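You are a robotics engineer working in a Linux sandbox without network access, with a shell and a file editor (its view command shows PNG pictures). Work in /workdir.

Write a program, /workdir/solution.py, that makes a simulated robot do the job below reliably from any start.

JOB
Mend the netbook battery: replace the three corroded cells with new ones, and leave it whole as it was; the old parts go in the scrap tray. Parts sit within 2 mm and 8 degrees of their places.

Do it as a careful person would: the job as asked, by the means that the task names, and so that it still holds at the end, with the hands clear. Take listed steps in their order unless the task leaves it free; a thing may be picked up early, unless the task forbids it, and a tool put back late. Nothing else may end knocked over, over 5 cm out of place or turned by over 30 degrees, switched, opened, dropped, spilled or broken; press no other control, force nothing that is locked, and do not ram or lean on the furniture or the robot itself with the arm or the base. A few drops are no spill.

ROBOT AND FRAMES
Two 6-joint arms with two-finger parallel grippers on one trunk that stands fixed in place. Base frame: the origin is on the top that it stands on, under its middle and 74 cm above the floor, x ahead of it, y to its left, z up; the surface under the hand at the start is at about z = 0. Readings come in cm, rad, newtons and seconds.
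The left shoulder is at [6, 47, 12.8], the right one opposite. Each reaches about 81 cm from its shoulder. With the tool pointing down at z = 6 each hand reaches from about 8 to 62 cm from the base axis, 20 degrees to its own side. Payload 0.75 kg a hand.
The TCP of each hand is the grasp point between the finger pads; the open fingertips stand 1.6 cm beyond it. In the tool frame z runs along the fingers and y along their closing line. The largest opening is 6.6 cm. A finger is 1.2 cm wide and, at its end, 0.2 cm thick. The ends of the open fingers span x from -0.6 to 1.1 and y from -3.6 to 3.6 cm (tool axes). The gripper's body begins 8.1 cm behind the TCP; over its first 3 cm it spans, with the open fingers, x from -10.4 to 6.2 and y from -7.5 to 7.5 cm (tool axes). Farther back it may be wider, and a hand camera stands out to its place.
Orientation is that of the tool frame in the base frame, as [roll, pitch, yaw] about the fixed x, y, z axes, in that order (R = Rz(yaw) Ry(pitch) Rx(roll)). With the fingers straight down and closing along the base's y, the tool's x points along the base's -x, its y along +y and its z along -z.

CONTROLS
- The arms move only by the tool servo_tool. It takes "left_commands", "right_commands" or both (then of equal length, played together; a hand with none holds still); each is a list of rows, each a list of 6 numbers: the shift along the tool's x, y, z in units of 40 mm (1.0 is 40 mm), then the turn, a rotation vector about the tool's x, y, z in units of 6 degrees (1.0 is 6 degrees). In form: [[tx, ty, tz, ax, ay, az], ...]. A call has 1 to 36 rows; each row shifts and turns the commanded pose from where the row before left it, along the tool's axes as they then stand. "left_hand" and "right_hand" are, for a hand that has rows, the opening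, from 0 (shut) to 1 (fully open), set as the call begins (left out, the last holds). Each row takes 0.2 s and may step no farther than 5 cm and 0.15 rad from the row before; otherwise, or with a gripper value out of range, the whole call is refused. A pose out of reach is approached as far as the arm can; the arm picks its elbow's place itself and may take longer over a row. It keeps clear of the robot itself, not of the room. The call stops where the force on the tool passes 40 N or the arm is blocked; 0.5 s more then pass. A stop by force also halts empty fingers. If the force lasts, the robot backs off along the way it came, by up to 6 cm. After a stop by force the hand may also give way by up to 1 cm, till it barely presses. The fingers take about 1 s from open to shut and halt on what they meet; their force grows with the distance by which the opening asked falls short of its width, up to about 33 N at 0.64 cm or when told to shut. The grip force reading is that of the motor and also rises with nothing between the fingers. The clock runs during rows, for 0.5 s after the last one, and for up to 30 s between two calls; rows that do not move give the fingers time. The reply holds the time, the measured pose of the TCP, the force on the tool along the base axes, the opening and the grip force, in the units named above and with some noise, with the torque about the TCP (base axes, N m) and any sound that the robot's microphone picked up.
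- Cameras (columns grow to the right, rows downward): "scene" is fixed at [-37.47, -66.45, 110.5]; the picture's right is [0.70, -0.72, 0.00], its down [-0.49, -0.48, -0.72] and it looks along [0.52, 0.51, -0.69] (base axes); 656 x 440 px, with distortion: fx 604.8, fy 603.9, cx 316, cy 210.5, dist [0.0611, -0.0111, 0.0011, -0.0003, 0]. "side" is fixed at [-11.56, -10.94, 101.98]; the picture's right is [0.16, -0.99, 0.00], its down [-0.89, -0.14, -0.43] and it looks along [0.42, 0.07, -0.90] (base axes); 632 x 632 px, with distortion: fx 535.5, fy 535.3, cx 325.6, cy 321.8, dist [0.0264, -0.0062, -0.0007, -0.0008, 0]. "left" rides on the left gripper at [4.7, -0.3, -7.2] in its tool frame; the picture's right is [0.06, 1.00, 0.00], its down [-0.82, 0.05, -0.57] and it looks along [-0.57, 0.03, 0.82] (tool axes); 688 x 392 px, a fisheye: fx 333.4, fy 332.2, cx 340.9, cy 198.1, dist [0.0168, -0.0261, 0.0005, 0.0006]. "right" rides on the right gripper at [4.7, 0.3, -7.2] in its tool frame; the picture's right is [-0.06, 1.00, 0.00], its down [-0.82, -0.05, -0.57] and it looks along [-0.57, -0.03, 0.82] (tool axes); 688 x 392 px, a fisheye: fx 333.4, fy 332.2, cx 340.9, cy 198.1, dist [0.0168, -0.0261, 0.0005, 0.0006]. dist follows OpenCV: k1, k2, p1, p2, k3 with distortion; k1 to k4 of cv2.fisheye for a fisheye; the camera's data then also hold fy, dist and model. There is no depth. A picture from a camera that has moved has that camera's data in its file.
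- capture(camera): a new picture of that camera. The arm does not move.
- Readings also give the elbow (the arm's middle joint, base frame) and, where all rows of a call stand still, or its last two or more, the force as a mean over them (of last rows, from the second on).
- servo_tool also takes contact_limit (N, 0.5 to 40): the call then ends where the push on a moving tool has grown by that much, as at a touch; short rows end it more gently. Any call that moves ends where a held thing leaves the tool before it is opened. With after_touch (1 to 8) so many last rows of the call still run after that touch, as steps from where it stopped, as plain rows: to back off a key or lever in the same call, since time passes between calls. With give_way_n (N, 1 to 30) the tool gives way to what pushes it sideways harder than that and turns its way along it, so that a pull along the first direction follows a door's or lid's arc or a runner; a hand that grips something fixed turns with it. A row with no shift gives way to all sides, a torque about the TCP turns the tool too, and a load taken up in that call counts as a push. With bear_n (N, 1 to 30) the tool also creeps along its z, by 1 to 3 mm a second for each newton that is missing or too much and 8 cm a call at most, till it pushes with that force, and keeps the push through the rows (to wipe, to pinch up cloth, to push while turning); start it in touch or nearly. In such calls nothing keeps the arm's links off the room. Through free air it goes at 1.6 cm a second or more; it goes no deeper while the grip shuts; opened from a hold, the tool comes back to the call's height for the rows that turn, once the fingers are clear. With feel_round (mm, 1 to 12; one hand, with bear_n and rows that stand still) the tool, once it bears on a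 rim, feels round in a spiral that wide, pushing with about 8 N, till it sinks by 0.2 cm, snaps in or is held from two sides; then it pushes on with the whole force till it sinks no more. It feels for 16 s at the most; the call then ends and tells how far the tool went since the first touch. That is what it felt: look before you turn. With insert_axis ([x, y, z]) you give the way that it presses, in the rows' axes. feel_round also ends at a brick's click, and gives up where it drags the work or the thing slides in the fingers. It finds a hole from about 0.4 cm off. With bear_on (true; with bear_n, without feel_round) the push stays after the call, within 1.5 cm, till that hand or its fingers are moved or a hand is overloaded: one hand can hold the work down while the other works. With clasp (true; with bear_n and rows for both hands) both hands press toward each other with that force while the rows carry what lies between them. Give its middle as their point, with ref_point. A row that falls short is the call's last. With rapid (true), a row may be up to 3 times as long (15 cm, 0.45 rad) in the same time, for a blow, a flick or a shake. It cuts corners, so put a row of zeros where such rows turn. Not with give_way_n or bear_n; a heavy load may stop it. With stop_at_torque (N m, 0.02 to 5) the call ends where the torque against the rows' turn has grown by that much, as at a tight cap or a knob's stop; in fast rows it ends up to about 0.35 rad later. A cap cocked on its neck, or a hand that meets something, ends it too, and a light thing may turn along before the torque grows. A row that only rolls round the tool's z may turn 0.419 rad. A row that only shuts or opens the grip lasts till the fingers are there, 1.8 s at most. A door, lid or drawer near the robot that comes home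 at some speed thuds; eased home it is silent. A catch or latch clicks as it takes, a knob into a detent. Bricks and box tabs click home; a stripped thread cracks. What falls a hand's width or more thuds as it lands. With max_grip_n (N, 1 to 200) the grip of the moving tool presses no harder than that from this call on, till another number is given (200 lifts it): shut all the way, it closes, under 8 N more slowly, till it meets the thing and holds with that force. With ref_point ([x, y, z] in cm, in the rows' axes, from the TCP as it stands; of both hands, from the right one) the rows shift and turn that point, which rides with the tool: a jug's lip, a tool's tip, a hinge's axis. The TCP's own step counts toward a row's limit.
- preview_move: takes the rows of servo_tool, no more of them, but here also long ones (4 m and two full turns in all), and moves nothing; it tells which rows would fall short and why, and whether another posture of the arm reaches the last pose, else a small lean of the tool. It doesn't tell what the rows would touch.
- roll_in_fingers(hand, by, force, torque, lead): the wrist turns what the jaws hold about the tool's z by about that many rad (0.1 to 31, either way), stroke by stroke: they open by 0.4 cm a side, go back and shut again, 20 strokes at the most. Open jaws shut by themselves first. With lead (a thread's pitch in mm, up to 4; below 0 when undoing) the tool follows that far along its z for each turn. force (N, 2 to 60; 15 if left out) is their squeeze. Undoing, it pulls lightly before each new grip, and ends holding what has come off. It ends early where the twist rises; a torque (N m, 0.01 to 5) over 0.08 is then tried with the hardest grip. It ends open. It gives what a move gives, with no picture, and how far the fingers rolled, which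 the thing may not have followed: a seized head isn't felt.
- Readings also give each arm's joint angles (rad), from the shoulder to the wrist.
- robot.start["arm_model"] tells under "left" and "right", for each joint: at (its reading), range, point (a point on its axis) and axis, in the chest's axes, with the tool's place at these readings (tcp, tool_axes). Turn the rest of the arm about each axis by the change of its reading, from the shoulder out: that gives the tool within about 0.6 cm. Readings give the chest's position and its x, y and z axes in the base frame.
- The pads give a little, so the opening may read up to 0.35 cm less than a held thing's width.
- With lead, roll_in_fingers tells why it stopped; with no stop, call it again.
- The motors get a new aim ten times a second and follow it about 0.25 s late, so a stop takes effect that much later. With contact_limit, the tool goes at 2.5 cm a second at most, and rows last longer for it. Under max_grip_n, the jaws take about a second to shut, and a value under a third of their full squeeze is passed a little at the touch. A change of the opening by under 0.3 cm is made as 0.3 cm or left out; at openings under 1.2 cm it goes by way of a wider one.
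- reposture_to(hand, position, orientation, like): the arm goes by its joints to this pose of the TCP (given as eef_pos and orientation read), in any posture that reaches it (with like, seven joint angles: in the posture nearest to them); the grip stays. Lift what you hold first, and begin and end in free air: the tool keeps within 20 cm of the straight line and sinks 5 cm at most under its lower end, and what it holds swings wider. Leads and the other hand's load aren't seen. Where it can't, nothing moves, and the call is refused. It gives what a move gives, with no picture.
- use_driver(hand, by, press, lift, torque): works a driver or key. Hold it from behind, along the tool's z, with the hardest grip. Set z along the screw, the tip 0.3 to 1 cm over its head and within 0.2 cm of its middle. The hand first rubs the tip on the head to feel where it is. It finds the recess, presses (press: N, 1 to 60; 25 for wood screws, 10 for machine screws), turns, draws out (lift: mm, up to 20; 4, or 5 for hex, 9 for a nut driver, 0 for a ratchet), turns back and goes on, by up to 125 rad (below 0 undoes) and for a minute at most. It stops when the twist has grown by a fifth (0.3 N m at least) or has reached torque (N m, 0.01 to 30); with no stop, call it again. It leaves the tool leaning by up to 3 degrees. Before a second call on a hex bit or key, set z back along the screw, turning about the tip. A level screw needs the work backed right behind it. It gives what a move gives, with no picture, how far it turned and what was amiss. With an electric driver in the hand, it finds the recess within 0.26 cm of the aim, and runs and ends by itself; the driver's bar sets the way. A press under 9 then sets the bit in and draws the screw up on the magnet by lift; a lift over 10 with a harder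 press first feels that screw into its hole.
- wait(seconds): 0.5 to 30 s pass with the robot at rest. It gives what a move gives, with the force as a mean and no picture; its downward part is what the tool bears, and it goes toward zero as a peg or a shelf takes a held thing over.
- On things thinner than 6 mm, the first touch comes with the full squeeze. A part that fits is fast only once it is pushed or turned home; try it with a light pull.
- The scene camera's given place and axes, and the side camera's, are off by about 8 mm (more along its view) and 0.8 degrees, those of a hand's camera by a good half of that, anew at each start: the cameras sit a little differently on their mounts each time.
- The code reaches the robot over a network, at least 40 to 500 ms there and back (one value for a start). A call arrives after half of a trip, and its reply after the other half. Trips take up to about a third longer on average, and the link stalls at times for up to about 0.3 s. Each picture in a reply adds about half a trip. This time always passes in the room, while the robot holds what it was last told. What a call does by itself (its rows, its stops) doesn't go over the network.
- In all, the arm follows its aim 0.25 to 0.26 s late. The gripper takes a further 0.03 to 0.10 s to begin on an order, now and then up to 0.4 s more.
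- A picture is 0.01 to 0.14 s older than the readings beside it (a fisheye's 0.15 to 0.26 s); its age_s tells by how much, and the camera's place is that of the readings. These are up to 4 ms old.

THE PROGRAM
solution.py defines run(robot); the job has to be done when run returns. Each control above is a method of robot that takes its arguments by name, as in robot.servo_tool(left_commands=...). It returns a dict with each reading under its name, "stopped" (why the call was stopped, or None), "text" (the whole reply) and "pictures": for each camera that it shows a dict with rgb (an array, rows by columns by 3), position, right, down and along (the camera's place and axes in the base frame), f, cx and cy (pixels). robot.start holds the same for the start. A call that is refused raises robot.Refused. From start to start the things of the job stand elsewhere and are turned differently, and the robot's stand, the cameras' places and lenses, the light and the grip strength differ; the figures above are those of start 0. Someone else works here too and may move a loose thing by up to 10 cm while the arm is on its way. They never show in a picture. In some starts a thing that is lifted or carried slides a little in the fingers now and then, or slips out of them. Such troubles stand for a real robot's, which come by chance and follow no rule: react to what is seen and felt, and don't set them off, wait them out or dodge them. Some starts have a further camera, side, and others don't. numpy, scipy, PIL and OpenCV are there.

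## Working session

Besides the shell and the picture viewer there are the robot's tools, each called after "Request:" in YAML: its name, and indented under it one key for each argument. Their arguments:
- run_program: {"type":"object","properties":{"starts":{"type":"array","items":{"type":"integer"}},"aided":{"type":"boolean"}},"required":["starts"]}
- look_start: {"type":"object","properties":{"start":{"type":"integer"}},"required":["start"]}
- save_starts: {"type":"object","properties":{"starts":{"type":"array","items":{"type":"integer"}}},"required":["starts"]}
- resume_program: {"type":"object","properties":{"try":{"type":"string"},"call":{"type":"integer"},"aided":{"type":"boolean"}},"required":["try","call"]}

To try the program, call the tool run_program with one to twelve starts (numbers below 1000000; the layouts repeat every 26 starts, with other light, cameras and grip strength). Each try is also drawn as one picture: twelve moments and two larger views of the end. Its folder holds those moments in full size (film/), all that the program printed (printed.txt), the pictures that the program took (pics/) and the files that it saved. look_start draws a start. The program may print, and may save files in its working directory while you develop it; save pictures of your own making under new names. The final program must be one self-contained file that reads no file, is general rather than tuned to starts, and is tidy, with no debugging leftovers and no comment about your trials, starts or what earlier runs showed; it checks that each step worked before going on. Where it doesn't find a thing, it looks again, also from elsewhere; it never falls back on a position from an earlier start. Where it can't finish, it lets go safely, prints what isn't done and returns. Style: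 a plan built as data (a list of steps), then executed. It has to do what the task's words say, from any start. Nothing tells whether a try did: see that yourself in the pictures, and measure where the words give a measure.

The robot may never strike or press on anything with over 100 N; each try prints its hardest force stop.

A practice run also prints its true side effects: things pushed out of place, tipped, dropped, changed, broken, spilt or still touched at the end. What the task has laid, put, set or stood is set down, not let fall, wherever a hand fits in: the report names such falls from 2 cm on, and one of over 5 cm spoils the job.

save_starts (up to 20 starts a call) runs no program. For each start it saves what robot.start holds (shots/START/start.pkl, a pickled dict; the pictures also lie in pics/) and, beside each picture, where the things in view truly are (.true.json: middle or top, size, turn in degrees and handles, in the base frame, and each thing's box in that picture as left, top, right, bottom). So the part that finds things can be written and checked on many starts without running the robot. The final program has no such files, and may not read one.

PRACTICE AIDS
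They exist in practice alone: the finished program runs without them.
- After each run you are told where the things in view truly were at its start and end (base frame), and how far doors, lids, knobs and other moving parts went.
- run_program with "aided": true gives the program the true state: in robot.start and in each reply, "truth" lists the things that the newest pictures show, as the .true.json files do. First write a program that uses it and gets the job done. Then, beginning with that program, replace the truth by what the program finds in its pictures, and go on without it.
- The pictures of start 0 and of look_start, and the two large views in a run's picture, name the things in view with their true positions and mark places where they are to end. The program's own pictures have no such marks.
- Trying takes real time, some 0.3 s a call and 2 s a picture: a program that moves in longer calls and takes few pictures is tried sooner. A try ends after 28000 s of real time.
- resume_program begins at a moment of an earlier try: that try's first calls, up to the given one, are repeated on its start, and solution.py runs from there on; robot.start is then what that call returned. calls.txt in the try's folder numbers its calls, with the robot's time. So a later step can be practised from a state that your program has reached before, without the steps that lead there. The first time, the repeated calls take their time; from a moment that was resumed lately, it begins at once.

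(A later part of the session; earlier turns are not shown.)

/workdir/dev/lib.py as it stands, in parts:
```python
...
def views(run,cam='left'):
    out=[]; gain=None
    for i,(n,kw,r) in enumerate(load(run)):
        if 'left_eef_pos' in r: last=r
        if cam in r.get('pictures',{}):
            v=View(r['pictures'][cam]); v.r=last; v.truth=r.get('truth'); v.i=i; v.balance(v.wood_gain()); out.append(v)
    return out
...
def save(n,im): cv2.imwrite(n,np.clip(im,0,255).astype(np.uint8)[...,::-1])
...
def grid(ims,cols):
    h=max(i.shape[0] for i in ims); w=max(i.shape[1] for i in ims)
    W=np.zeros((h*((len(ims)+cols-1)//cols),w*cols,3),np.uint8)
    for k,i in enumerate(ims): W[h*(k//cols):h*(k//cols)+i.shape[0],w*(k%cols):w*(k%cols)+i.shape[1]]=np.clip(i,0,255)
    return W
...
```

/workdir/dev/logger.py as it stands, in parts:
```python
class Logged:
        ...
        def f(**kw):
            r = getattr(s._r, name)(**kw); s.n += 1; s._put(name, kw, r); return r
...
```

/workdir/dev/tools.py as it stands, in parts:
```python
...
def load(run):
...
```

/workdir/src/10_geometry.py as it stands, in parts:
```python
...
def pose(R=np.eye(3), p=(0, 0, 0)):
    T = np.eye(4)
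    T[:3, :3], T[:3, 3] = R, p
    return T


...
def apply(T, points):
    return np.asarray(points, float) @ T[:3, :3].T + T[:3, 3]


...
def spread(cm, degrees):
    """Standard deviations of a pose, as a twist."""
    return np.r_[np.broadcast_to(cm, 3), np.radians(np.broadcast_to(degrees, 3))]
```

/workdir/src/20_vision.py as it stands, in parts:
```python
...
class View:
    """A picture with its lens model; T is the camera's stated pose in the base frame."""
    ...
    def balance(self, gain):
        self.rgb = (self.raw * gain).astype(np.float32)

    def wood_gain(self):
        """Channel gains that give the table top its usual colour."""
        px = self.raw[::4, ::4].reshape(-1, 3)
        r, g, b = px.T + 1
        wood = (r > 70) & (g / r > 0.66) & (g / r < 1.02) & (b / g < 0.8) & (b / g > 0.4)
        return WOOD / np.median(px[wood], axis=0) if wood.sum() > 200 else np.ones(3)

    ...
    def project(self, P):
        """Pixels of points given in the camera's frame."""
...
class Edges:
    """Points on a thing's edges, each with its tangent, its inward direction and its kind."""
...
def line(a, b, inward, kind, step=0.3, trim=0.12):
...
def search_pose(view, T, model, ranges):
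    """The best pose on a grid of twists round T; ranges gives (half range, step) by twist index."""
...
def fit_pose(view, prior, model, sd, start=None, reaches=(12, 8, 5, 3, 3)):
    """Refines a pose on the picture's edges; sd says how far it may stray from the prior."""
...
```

```bash
cd /workdir; cat dev/base.py dev/logger.py dev/lib.py dev/t3.py dev/tools.py
```

```text
import os, pickle, time
import numpy as np, cv2
from scipy.spatial.transform import Rotation as Rot
np.set_printoptions(precision=2, suppress=True, linewidth=160)

def rpy(o): return Rot.from_euler('xyz', o).as_matrix()
def rotz(d): return Rot.from_euler('z', d, degrees=True).as_matrix()
def roty(d): return Rot.from_euler('y', d, degrees=True).as_matrix()
def rotx(d): return Rot.from_euler('x', d, degrees=True).as_matrix()
DOWN = np.diag([-1., 1., -1.])
def down(yaw): return rotz(yaw) @ DOWN

class Arm:
    def __init__(s, robot, side, st):
        s.robot, s.side, s.st = robot, side, st
        s.pc, s.Rc = s.p.copy(), s.R.copy()
    @property
    def p(s): return np.array(s.st['r'][s.side + '_eef_pos'], float)
    @property
    def R(s): return rpy(s.st['r'][s.side + '_orientation'])
    @property
    def F(s): return np.array(s.st['r'][s.side + '_contact_force'], float)
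    @property
    def w(s): return s.st['r'][s.side + '_opening']
    def rows(s, p0, R0, p, R, step=3.0, turn=0.12, n=None):
        rv = Rot.from_matrix(R0.T @ R).as_rotvec()
        n = n or max(1, int(np.ceil(max(np.linalg.norm(p - p0) / step, np.linalg.norm(rv) / turn))))
        out = []
        for i in range(n):
            Ri = R0 @ Rot.from_rotvec(rv * i / n).as_matrix()
            out.append([float(v) for v in np.r_[Ri.T @ (p - p0) / n / 4, np.degrees(rv) / n / 6]])
        return out
    def send(s, rows, hand=None, **kw):
        a = {s.side + '_commands': rows}
        if hand is not None: a[s.side + '_hand'] = hand
        r = s.robot.servo_tool(**a, **kw)
        s.st['r'] = r
        return r
    def go(s, p, R=None, step=3.0, hand=None, tail=0, frm='cmd', **kw):
        p = np.array(p, float); R = s.Rc if R is None else R
        p0, R0 = (s.pc, s.Rc) if frm == 'cmd' else (s.p, s.R)
        rows = s.rows(p0, R0, p, R, step) + [[0] * 6] * tail
        while rows:
            r = s.send(rows[:36], hand, **kw); rows = rows[36:]
            if r['stopped']: break
        s.pc, s.Rc = p, R
        return r
    def show(s, tag=''):
        e = np.degrees(Rot.from_matrix(s.R @ s.Rc.T).as_rotvec())
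        r = s.st['r']
        print(tag, s.side, 't', r['clock'], 'p', s.p, 'p-pc', s.p - s.pc, 'rot', e, 'F', s.F, 'w', s.w, 'g', r[s.side + '_grip_force'], 'stop', r['stopped'], list(r.get('pictures', {})))
    def to(s, p, R=None, tol=0.1, n=4, hand=None, step=3.0, **kw):
        p = np.array(p, float); R = s.Rc if R is None else R
        for i in range(n):
            if i and np.linalg.norm(s.p - p) < tol: break
            rows = s.rows(s.p, s.R, p, R, step)
            while rows:
                r = s.send(rows[:36], hand, **kw); rows = rows[36:]
                if r['stopped']: break
            if r['stopped']: break
        s.pc, s.Rc = p, R
        return r
    def rel(s, d, n=1, hand=None, tail=0, **kw):
        v = s.R.T @ np.array(d, float) / 4 / n
        return s.send([[float(v[0]), float(v[1]), float(v[2]), 0, 0, 0]] * n + [[0] * 6] * tail, hand, **kw)
    def grip(s, w, n=5, **kw):
        return s.send([[0] * 6] * n, min(1.0, w / 6.6), **kw)
def snd(r):
    return [l for l in r['text'].split('\n') if not l.startswith(('left', 'right', 'chest', 'clock'))]
def truth(r):
    for t in r.get('truth', []): print('    T', {k: v for k, v in t.items() if k != 'box'})
class Kin:
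    def __init__(s, start, side):
        m=start['arm_model'][side]; k=[0,1,3,4,5,6]; s.k=k
        c=np.array(start['chest position'])
        s.at=np.array(m['at'])[k]; s.pt=np.array(m['point'])[k]+c
        s.ax=np.array(m['axis'])[k]; s.ax/=np.linalg.norm(s.ax,axis=1)[:,None]
        s.p0=np.array(m['tcp'])+c; s.R0=Rot.from_matrix(np.array(m['tool_axes']).T).as_matrix()
    def fk(s,q):
        R=np.eye(3); t=np.zeros(3); A=[]; P=[]
        for i in range(6):
            A.append(R@s.ax[i]); P.append(R@s.pt[i]+t)
            Ri=Rot.from_rotvec(s.ax[i]*(q[i]-s.at[i])).as_matrix()
            t=t+R@(s.pt[i]-Ri@s.pt[i]); R=R@Ri
        p=R@s.p0+t; A=np.array(A); P=np.array(P)
        return p,R@s.R0,np.vstack([np.cross(A,p-P).T,A.T])
    def ik(s,p,R,q):
        q=np.array(q,float)
        for i in range(20):
            p1,R1,J=s.fk(q)
            e=np.r_[p-p1,Rot.from_matrix(R@R1.T).as_rotvec()]
            q+=np.linalg.solve(J,e)
            if np.abs(e).max()<1e-6: break
        return q
KJ = np.array([43., 170., 150., 12., 37., 10.])
def push(a, kin, F, T=(0, 0, 0), n=2, **kw):
    q = kin.ik(a.p, a.R, np.array(a.st['r'][a.side + '_joint angles'])[kin.k])
    _, _, J = kin.fk(q)
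    dq = (J[:3].T @ np.array(F, float) / 100 + J[3:].T @ np.array(T, float)) / KJ
    d = J @ dq
    row = np.r_[a.R.T @ d[:3] / 4, np.degrees(a.R.T @ d[3:]) / 6] / n
    return a.send([[float(v) for v in row]] * n, **kw)
def bat(r):
    for t in r.get('truth', []):
        if not any(k in t['name'] for k in ('leaf', 'tray', 'rest', 'green')): print('    T', t['name'], t['centre'], t['size'], t['yaw'], t['tilt'], t['foot_top_z'])
class Logged:
    def __init__(s, robot):
        s._r = robot; s.start = robot.start; s.Refused = robot.Refused; s.n = 0
        s._f = open('log.pkl', 'wb'); s._put('start', {}, robot.start)
    def _put(s, name, kw, r):
        r = dict(r)
        if 'pictures' in r:
            r['pictures'] = {c: {**p, 'rgb': cv2.imencode('.png', np.ascontiguousarray(p['rgb']))[1]} for c, p in r['pictures'].items()}
        pickle.dump((name, kw, r), s._f); s._f.flush()
    def __getattr__(s, name):
        def f(**kw):
            r = getattr(s._r, name)(**kw); s.n += 1; s._put(name, kw, r); return r
        return f
import sys, glob, pickle; sys.path.insert(0,'/workdir/dev')
from tools import load, rpy
from scipy.optimize import least_squares
for _f in sorted(glob.glob('/workdir/src/*.py')): exec(compile(open(_f).read(), _f, 'exec'))
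np.set_printoptions(precision=3, suppress=True, linewidth=170)
def views(run,cam='left'):
    out=[]; gain=None
    for i,(n,kw,r) in enumerate(load(run)):
        if 'left_eef_pos' in r: last=r
        if cam in r.get('pictures',{}):
            v=View(r['pictures'][cam]); v.r=last; v.truth=r.get('truth'); v.i=i; v.balance(v.wood_gain()); out.append(v)
    return out
def tool(r,side='left'): return pose(rpy(r[side+'_orientation']),r[side+'_eef_pos'])
def tt(v,name):
    for t in v.truth or []:
        if t['name']==name: return flat(t['centre'][0],t['centre'][1],t['yaw'])
def save(n,im): cv2.imwrite(n,np.clip(im,0,255).astype(np.uint8)[...,::-1])
def ortho(v,Tco,z,xr,yr,px=40):
    A,B=np.meshgrid(np.arange(xr[0],xr[1],1/px),np.arange(yr[1],yr[0],-1/px))
    uv=v.project(apply(Tco,np.stack([A,B,A*0+z],-1))).astype(np.float32)
    return cv2.remap(v.rgb,uv[...,0],uv[...,1],cv2.INTER_CUBIC)
def draw(v,items,s=2,gamma=0.7,crop=None):
    im=(255*np.clip(v.rgb/255,0,1)**gamma).astype(np.uint8)
    im[v.hidden]=im[v.hidden]//2+np.array([0,0,60],np.uint8)
    im=cv2.resize(im,None,fx=s,fy=s,interpolation=cv2.INTER_CUBIC)
    for T,model in items:
        e=visible_edges(v,T,model)
        if not len(e): continue
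        uv,n,off,ok=find_edges(v,T,e,3)
        for p,o,k in zip(uv,off,ok):
            cv2.circle(im,tuple(np.rint(((p+0.5)*s-0.5)*8).astype(int)),9,(0,255,255) if k and abs(o)<1.2 else (255,0,255),-1,cv2.LINE_AA,3)
    if crop: im=im[int(crop[1]*s):int(crop[3]*s),int(crop[0]*s):int(crop[2]*s)]
    return im
def grid(ims,cols):
    h=max(i.shape[0] for i in ims); w=max(i.shape[1] for i in ims)
    W=np.zeros((h*((len(ims)+cols-1)//cols),w*cols,3),np.uint8)
    for k,i in enumerate(ims): W[h*(k//cols):h*(k//cols)+i.shape[0],w*(k%cols):w*(k%cols)+i.shape[1]]=np.clip(i,0,255)
    return W
def deg(v): return np.r_[v[:3],np.degrees(v[3:])]
def calib(obs, make, x0, sds, iters=3, reach=3):
    """obs: list of [view, T, prior, sd]; make(x)->model. Joint refinement of shape parameters (Schur)."""
    x=np.array(x0,float)
    for it in range(iters):
        H=np.diag(np.array(sds)**-2.0); g=-(x-np.array(x0))/np.array(sds)**2; rs=[]
        for o in obs:
            v,T,prior,sd=o[:4]
            mk=(lambda x:make(x,o[4])) if len(o)>4 else make
            f=fit_pose(v,prior,mk(x),sd,T,(reach+1,reach,reach)); o[1]=T=f.T
            e=visible_edges(v,T,mk(x))
            if len(e)<8: continue
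            uv,n,off,ok=find_edges(v,T,e,reach); J=pixel_jacobian(v,T,e,uv,n); K=[]
            for i in range(len(x)):
                x2=x.copy(); x2[i]+=1e-3; e2=mk(x2)(inv(T)[:3,3])
                d=norm(e.P[:,None]-e2.P[None],axis=2)+(e.kind[:,None]!=e2.kind[None]); j=d.argmin(1)
                K.append(np.where(d.min(1)<0.005,((v.project(apply(T,e2.P[j]))-uv)*n).sum(1)/1e-3,0))
            K=np.array(K).T; w=ok/(1+(off/(reach/3))**2)**2
            A=J.T@(J*w[:,None])+np.diag(sd**-2.0); B=J.T@(K*w[:,None]); a=J.T@(w*off)-to_twist(inv(prior)@T)/sd**2
            H+=K.T@(K*w[:,None])-B.T@np.linalg.solve(A,B); g+=K.T@(w*off)-B.T@np.linalg.solve(A,a); rs.append(off[ok])
        x+=np.linalg.solve(H,g); print('x',x,'mad %.3f'%np.median(np.abs(np.concatenate(rs))))
    print('sd',np.sqrt(np.diag(inv(H))))
    return x
from lib import *
def mount(side):
    s=1 if side=='left' else -1
    return pose(Rotation.from_matrix(np.array([[0.0598*s,0.9982,0],[-0.8175,0.049*s,-0.5738],[-0.5728,0.0343*s,0.819]]).T).as_matrix(),[4.74,-0.3*s,-7.22])
def make(x):
    x0,x1,zt,x2,x3,y3,y1,x4=x
    e=Edges()
    for s in (-1,1):
        e+=line((x0,3.3*s,zt),(x1,3.3*s,zt),-Z,'finger',0.06)+line((x0,3.3*s,zt),(x2,3.3*s,-2),X,'finger',0.15)+line((x2,3.3*s,-2),(x4,3.3*s,-4.5),X,'finger',0.2)+line((x1,y1*s,zt),(x3,y3*s,-2),-X,'finger',0.15)
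    return lambda eye:e
x=[0.03,1.02,1.4,-0.75,1.6,5.0,3.45,-1.1]
obs=[]
for s in range(26):
    st=pickle.load(open(f'shots/{s}/start.pkl','rb'))
    for c in ('left','right'):
        v=View(st['pictures'][c]); v.balance(v.wood_gain()); P=inv(mount(c))
        T=search_pose(v,P,make(x),{0:(1.2,.08),1:(1,.08),2:(1.2,.12)})
        f=fit_pose(v,P,make(x),spread(0.35,0.35),T); obs.append([v,f.T,P,spread(0.35,0.35)])
x=calib(obs,make,x,[.5]*8,4,6); x=calib(obs,make,x,[.5]*8,3,3)
D=[]
for o in obs:
    f=fit_pose(o[0],o[2],make(x),o[3],o[1]); D.append(np.r_[deg(to_twist(inv(f.T)@o[2]))[:6],f.share])
D=np.array(D); print('mean',D.mean(0),'\nsd',D.std(0),'\nmin',D.min(0),'\nmax',D.max(0), f.sd)
print('left',D[0::2].mean(0),'right',D[1::2].mean(0))
save('view/a.png',grid([draw(o[0],[(o[1],make(x))],1.2,crop=(0,90,688,392)) for o in obs[:4]],2))
import pickle, numpy as np, cv2
from scipy.spatial.transform import Rotation as Rot
np.set_printoptions(precision=3, suppress=True, linewidth=170)
def load(run):
    out=[]
    with open(f'{run}/log.pkl','rb') as f:
        while True:
            try: n,kw,r=pickle.load(f)
            except EOFError: break
            for c,p in r.get('pictures',{}).items(): p['rgb']=cv2.imdecode(p['rgb'],1)
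            out.append((n,kw,r))
    return out
def rpy(o): return Rot.from_euler('xyz', o).as_matrix()
class Kin:
    def __init__(s, start, side):
        m=start['arm_model'][side]; k=[0,1,3,4,5,6]; s.k=k
        c=np.array(start['chest position'])
        s.at=np.array(m['at'])[k]; s.pt=np.array(m['point'])[k]+c
        s.ax=np.array(m['axis'])[k]; s.ax/=np.linalg.norm(s.ax,axis=1)[:,None]
        s.p0=np.array(m['tcp'])+c; s.R0=Rot.from_matrix(np.array(m['tool_axes']).T).as_matrix()
    def fk(s,q):
        R=np.eye(3); t=np.zeros(3); A=[]; P=[]
        for i in range(6):
            A.append(R@s.ax[i]); P.append(R@s.pt[i]+t)
            Ri=Rot.from_rotvec(s.ax[i]*(q[i]-s.at[i])).as_matrix()
            t=t+R@(s.pt[i]-Ri@s.pt[i]); R=R@Ri
        p=R@s.p0+t; A=np.array(A); P=np.array(P)
        return p,R@s.R0,np.vstack([np.cross(A,p-P).T,A.T])
    def ik(s,p,R,q):
        q=np.array(q,float)
        for i in range(20):
            p1,R1,J=s.fk(q)
            e=np.r_[p-p1,Rot.from_matrix(R@R1.T).as_rotvec()]
            q+=np.linalg.solve(J,e)
            if np.abs(e).max()<1e-6: break
        return q
```

View /workdir/start0/pics/000_side.png

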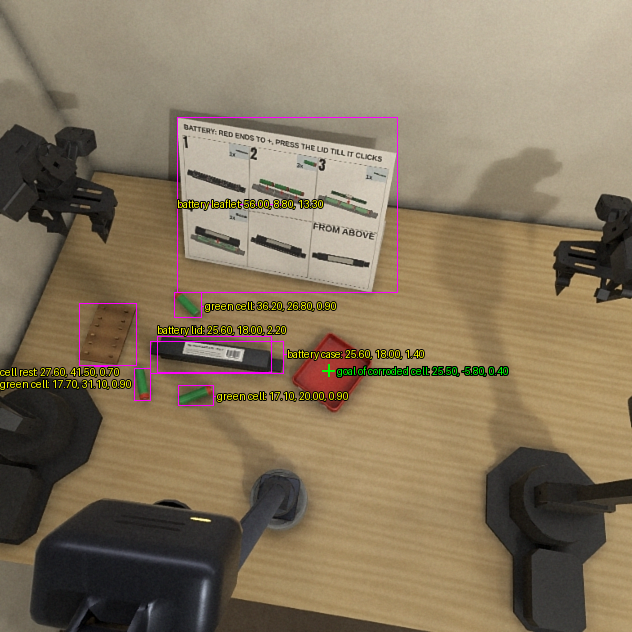

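```bash
cd /workdir; cat dev/e6.py dev/e7.py dev/e8.py; ls runs/010_start0/pics runs/009_start0/pics runs/007_start0/pics; cat shots/0/pics/000_side.true.json | head -c 3000
```

```text
def run(robot):
    robot = Logged(robot)
    st = {'r': robot.start}
    L = Arm(robot, 'left', st); Rr = Arm(robot, 'right', st)
    KL, KR = Kin(robot.start, 'left'), Kin(robot.start, 'right')
    R = rotz(90) @ roty(-40) @ DOWN @ rotz(90)
    tip = np.array([25.3, 5.9, 0.9])
    Rr.to([25.6, -8, 16], R, hand=0.0, n=1); Rr.show('over')
    Rr.to(tip + [0, 0, 4] - R[:, 2] * 1.6, R, n=2); Rr.show('over')
    robot.capture(camera='right')
    Rr.to(tip + [0, 0, 0.8] - R[:, 2] * 1.6, R); Rr.show('over')
    robot.capture(camera='right')
    Rr.rel([0, 0, -0.9]); Rr.show('touch')
    for i in range(6):
        push(Rr, KR, [0, 0, -5]); Rr.show('press'); print(st['r']['right_wrist_torque'])
    bat(robot.capture(camera='right'))
    RL = rotz(90) @ roty(20) @ DOWN
    L.to([25.9, 14, 12], RL, n=1); L.show('case')
    tip = np.array([25.9, 8.8, 1.6])
    L.to(tip - RL[:, 2] * 5, RL, n=2); L.show('case'); print(snd(st['r']))
    robot.capture(camera='left')
    L.to(tip - RL[:, 2] * 1.6, RL); L.show('case'); print(snd(st['r']))
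    robot.capture(camera='left')
    r = L.grip(0); L.show('grip'); print(snd(r))
    for i in range(9):
        r = push(L, KL, [0, 0, 5]); L.show('up'); print(snd(r), Rr.p, Rr.F, r['left_wrist_torque'])
        if i % 2: bat(robot.capture(camera='left'))
    r = robot.capture(camera='side')
def run(robot):
    robot = Logged(robot)
    st = {'r': robot.wait(seconds=0.5)}
    L = Arm(robot, 'left', st); Rr = Arm(robot, 'right', st)
    p0 = np.array([25.92, 9.24, 3.0]); RL = rotz(90) @ roty(20) @ DOWN
    for z in (0.8, 1.6, 2.4, 3.2, 6):
        L.to(p0 + [0, 0, z], RL, n=1); L.show('up')
    bat(robot.capture(camera='left'))
    Rr.to(Rr.p + [0, -2, 6], Rr.R, n=1)
    Rr.to([28, -25, 18], down(30), n=1)
    L.to([41.5, 3, 9], RL, n=2)
    L.to([41.5, 3, 2.2], RL, n=2); L.show('put')
    L.grip(6); L.to([41.5, 3, 10], RL, n=1)
    bat(robot.capture(camera='left'))
    V = rotz(90) @ roty(30) @ DOWN
    for y in (18, 12, 24):
        L.to([25.6, y, 6.5], V, n=2, hand=1.0); r = robot.capture(camera='left')
    bat(r)
    V = roty(-15) @ DOWN
    for y in (24, 18, 12):
        L.to([22.5, y, 5.5], V, n=2); r = robot.capture(camera='left')
    L.to([25.6, 14, 6], down(90), n=2); r = robot.capture(camera='left')
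    L.to([25.6, 5, 5], down(90), n=2); r = robot.capture(camera='left')
def run(robot):
    robot = Logged(robot)
    st = {'r': robot.wait(seconds=0.5)}
    L = Arm(robot, 'left', st)
    D = down(87)
    L.to([26.3, 17.1, 7], D, n=2, hand=0.5); robot.capture(camera='left')
    L.to([26.3, 17.1, 4.0], D, n=3); L.show('at block'); robot.capture(camera='left')
    r = L.grip(0, max_grip_n=15); L.show('grip'); robot.capture(camera='left')
    for z in (4.5, 5.0, 7):
        r = L.to([26.3, 17.1, z], D, n=1); L.show('up'); print(snd(r)); bat(robot.capture(camera='left'))
    L.to([33, 12, 7], D, n=1)
    L.to([33, 12, 1.9], D, n=2); L.show('put')
    L.grip(3.3); L.to([33, 12, 7], D, n=1)
    bat(robot.capture(camera='left'))
    for k, (x, y) in enumerate([(25.8, 10.2), (26.1, 17.1), (26.4, 24.0)]):
        x += 0.3
        L.to([x, y, 6], D, n=2, hand=2.7 / 6.6); robot.capture(camera='left')
        L.to([x, y, 2.5], D, n=3); L.show('at cell'); robot.capture(camera='left')
        r = L.grip(0, max_grip_n=20); L.show('grip'); robot.capture(camera='left')
        for z in (3.2, 7):
            r = L.to([x, y, z], D, n=1); L.show('up'); print(snd(r))
        robot.capture(camera='left')
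        P = [22.5 + 2.8 * k, -4]
        L.to(P + [7], D, n=1); L.to(P + [2.6], D, n=2); L.show('tray'); L.grip(2.6); L.to(P + [7], D, n=1)
    V = rotz(90) @ roty(30) @ DOWN
    for y in (17, 11, 23):
        L.to([26.2, y, 4.8], V, n=2, hand=1.0); r = robot.capture(camera='left')
    bat(r)
    V = roty(-15) @ DOWN
    for y in (24, 17, 10):
        L.to([23.5, y, 4.8], V, n=2); r = robot.capture(camera='left')
    L.to([26.2, 14, 5], down(90), n=2); r = robot.capture(camera='left')
    L.to([26.2, 6, 5], down(90), n=2); r = robot.capture(camera='left')
runs/007_start0/pics:
000_left.json
000_left.png
000_right.json
000_right.png
000_scene.json
000_scene.png
000_side.json
000_side.png
002_left.json
002_left.png
005_left.json
005_left.png
007_left.json
007_left.png
009_left.json
009_left.png
012_left.json
012_left.png
014_left.json
014_left.png
016_left.json
016_left.png
019_left.json
019_left.png
021_left.json
021_left.png
031_left.json
031_left.png
033_left.json
033_left.png
035_left.json
035_left.png
038_left.json
038_left.png
040_left.json
040_left.png
042_left.json
042_left.png
045_left.json
045_left.png
047_left.json
047_left.png
049_left.json
049_left.png
059_left.json
059_left.png
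061_left.json
061_left.png
064_left.json
064_left.png
066_left.json
066_left.png
068_left.json
068_left.png
071_left.json
071_left.png
073_left.json
073_left.png
075_left.json
075_left.png
077_left.json
077_left.png
087_left.json
087_left.png

runs/009_start0/pics:
044_left.json
044_left.png
055_left.json
055_left.png
059_left.json
059_left.png
062_left.json
062_left.png
066_left.json
066_left.png
070_left.json
070_left.png
073_left.json
073_left.png
077_left.json
077_left.png
081_left.json
081_left.png
084_left.json
084_left.png

runs/010_start0/pics:
085_left.json
085_left.png
090_left.json
090_left.png
095_left.json
095_left.png
097_left.json
097_left.png
099_left.json
099_left.png
102_left.json
102_left.png
104_left.json
104_left.png
111_left.json
111_left.png
115_left.json
115_left.png
118_left.json
118_left.png
120_left.json
120_left.png
124_left.json
124_left.png
133_left.json
133_left.png
138_left.json
138_left.png
140_left.json
140_left.png
143_left.json
143_left.png
153_left.json
153_left.png
157_left.json
157_left.png
159_left.json
159_left.png
163_left.json
163_left.png
172_left.json
172_left.png
175_left.json
175_left.png
179_left.json
179_left.png
182_left.json
182_left.png
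185_left.json
185_left.png
189_left.json
189_left.png
192_left.json
192_left.png
196_left.json
196_left.png
{"time_s": 0.0, "things": [{"name": "green cell", "centre": [36.2, 26.8, 0.9], "size": [6.5, 1.8, 1.8], "yaw": 53.0, "tilt": 0, "foot_top_z": [0.0, 1.8], "box": [174, 292, 201, 317]}, {"name": "green cell", "centre": [17.1, 20.0, 0.9], "size": [6.5, 1.8, 1.8], "yaw": -59.0, "tilt": 0, "foot_top_z": [0.0, 1.8], "box": [178, 385, 213, 405]}, {"name": "green cell", "centre": [17.7, 31.1, 0.9], "size": [6.5, 1.8, 1.8], "yaw": -153.0, "tilt": 0, "foot_top_z": [0.0, 1.8], "box": [134, 368, 150, 400]}, {"name": "battery lid", "centre": [25.6, 18.0, 2.2], "size": [22.2, 3.6, 2.5], "yaw": -90.0, "tilt": 0, "foot_top_z": [0.9, 3.4], "box": [157, 336, 271, 372]}, {"name": "scrap tray", "top": [25.5, -5.8, 0.4], "size": [10.0, 12.0], "yaw": -118.0}, {"name": "cell rest", "centre": [27.6, 41.5, 0.7], "size": [8.0, 13.0, 1.3], "yaw": -90.0, "tilt": 0, "foot_top_z": [0.0, 1.3], "box": [79, 303, 136, 365]}, {"name": "battery case", "centre": [25.6, 18.0, 1.4], "size": [27.2, 3.6, 2.8], "yaw": -90.0, "tilt": 0, "foot_top_z": [0.0, 2.8], "box": [150, 341, 283, 373]}, {"name": "battery leaflet", "centre": [56.0, 8.8, 13.3], "size": [42.0, 19.3, 26.5], "yaw": -94.0, "tilt": 0, "foot_top_z": [0.0, 26.5], "box": [177, 117, 397, 292]}]}
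```

```bash
cd /workdir; P=runs/010_start0/pics; python3 dev/mont.py view/a.png 2 1.0 $P/085_left.png $P/097_left.png $P/115_left.png $P/124_left.png $P/172_left.png $P/185_left.png; cat dev/mont.py
```

```text
import sys
from PIL import Image, ImageDraw
def mont(files, out, cols=2, scale=1.0, crop=None):
    ims=[Image.open(f).convert('RGB') for f in files]
    if crop: ims=[i.crop(crop) for i in ims]
    ims=[i.resize((int(i.width*scale),int(i.height*scale)),Image.LANCZOS) for i in ims]
    w=max(i.width for i in ims); h=max(i.height for i in ims)
    W=Image.new('RGB',(w*cols,h*((len(ims)+cols-1)//cols)))
    d=ImageDraw.Draw(W)
    for k,i in enumerate(ims):
        W.paste(i,(w*(k%cols),h*(k//cols))); d.text((w*(k%cols)+4,h*(k//cols)+4),'/'.join(files[k].split('/')[-3:]),fill=(255,255,0))
    W.save(out)
if __name__=='__main__':
    crop=None
    a=sys.argv[1:]
    if a[0].startswith('crop='): crop=tuple(int(v) for v in a[0][5:].split(',')); a=a[1:]
    mont(a[3:],a[0],int(a[1]),float(a[2]),crop)
```

View /workdir/view/a.png

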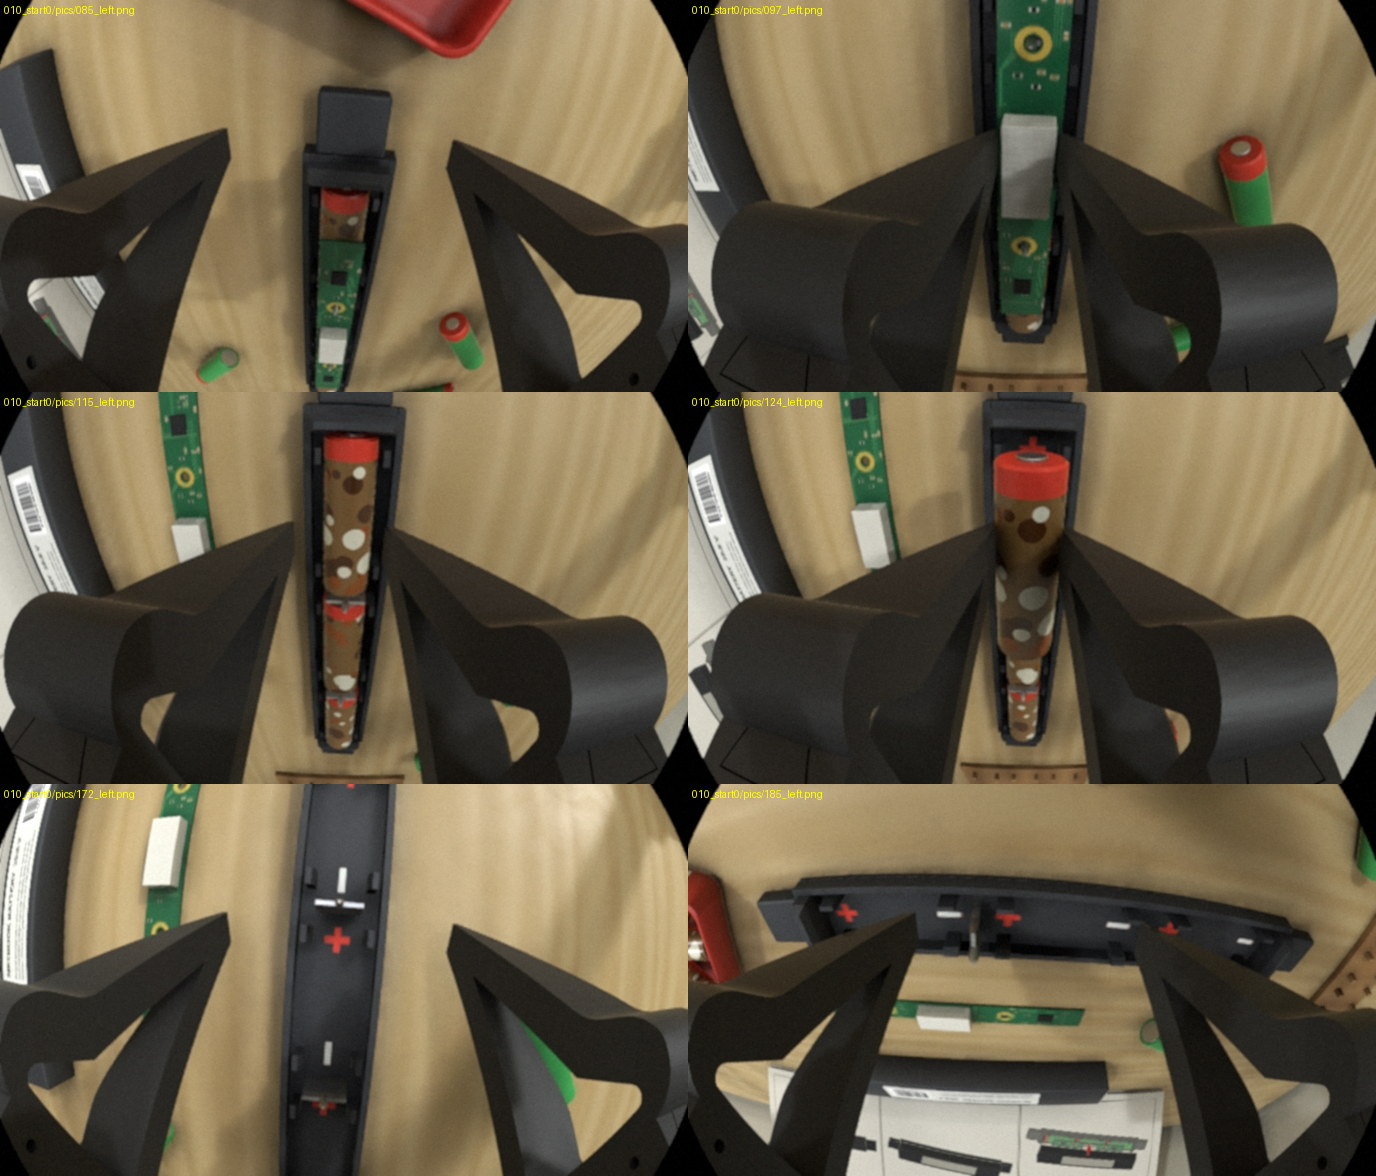

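```bash
cd /workdir; P=runs/007_start26/pics; python3 dev/mont.py view/a.png 4 0.5 $(ls $P/*_left.png | head -20); cat dev/e5.py
```

```text
def run(robot):
    robot = Logged(robot)
    st = {'r': robot.start}
    rng = np.random.default_rng(0)
    L = Arm(robot, 'left', st); Rr = Arm(robot, 'right', st)
    for p, R in [([25.6, 18, 12], down(90)), ([25.6, 10, 9], down(90)), ([25.6, 26, 9], down(-90)), ([20, 30, 10], down(0))]:
        L.go(p, R, tail=2)
        robot.capture(camera='left')
        for i in range(14):
            L.go(np.array(p) + rng.uniform(-1, 1, 3) * rng.choice([0.5, 1.2]), Rot.from_rotvec(rng.uniform(-.03, .03, 3)).as_matrix() @ R, tail=int(rng.choice([0, 2, 4])))
            if p[0] > 21 and i < 8: robot.capture(camera='left')
    L.go([30, 36, 20], down(0))
    R = rotz(90) @ roty(-35) @ DOWN; p = [25.6, 0, 10]
    Rr.go([25.6, -8, 16], R); Rr.go(p, R)
    for i in range(14):
        Rr.go(np.array(p) + rng.uniform(-1, 1, 3), Rot.from_rotvec(rng.uniform(-.03, .03, 3)).as_matrix() @ R, tail=int(rng.choice([0, 2, 4])))
```

View /workdir/view/a.png

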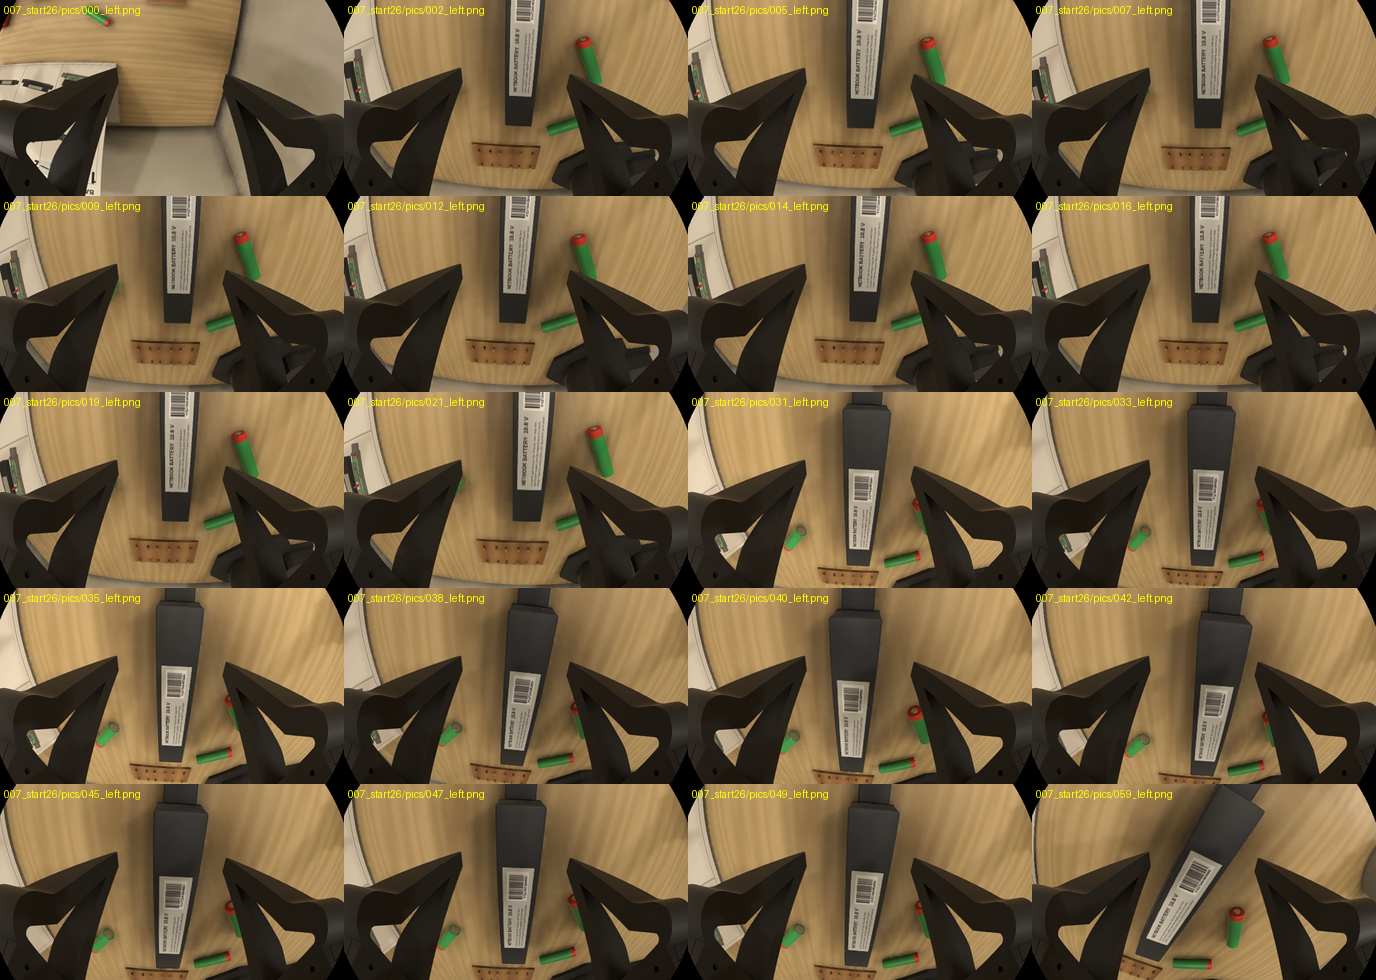

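```bash
cd /workdir; cat > dev/t4.py <<'E'
from lib import *
def mount(side):
    s=1 if side=='left' else -1
    return pose(Rotation.from_matrix(np.array([[0.0598*s,0.9982,0],[-0.8175,0.049*s,-0.5738],[-0.5728,0.0343*s,0.819]]).T).as_matrix(),[4.74,-0.3*s,-7.22])
def fingers(eye):
    e=Edges()
    for s in (-1,1):
        e+=line((-.1,3.3*s,1.425),(.98,3.3*s,1.425),-Z,'finger',0.06)+line((-.1,3.3*s,1.425),(-.69,3.3*s,-2),X,'finger',0.15)+line((-.69,3.3*s,-2),(-1.12,3.3*s,-4.5),X,'finger',0.2)+line((.98,3.16*s,1.425),(1.78,4.27*s,-2),-X,'finger',0.15)
    return e
def calib_cam(v,side='left'):
    P=inv(mount(side)); T=search_pose(v,P,fingers,{0:(1.2,.08),1:(1,.08),2:(1.2,.12)})
    return fit_pose(v,P,fingers,spread(0.35,0.35),T)
if __name__=='__main__':
    V=views('runs/010_start0')
    st=pickle.load(open('shots/0/start.pkl','rb')); v0=View(st['pictures']['left']); v0.balance(v0.wood_gain()); f=calib_cam(v0); print(f.share, inv(f.T))
    ims=[]
    for v in (V[0],V[1],V[3],V[7],V[11],V[23]):
        w=v.r['left_opening']; print(w)
        im=(255*np.clip(v.rgb/255,0,1)**0.5).astype(np.uint8)
        for s in (-1,1):
            pts=np.array([(-.1,0,1.425),(.98,-.14,1.425),(1.78,.97,-2),(2.1,1.5,-3.5),(2.4,1.4,-3.9),(2.5,4.4,-4.3),(2.5,5,-6),(-1.5,5,-7),(-1.5,0,-7),(-1.12,0,-4.5),(-.69,0,-2)])
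            pts[:,1]=(pts[:,1]+w/2)*s
            pts=np.concatenate([np.linspace(a,b,6)[:-1] for a,b in zip(pts,np.roll(pts,-1,0))])
            uv=v.project(apply(f.T,pts)); cv2.polylines(im,[np.rint(uv).astype(np.int32)],True,(0,255,255),1)
        ims.append(im)
    save('view/a.png',grid(ims,2))
E
python3 dev/t4.py
```

```text
0.9430379746835443 [[ 0.056 -0.816 -0.576  4.687]
 [ 0.998  0.047  0.03  -0.183]
 [ 0.002 -0.577  0.817 -7.208]
 [ 0.     0.     0.     1.   ]]
6.59
3.29
1.72
3.32
1.72
6.6
```

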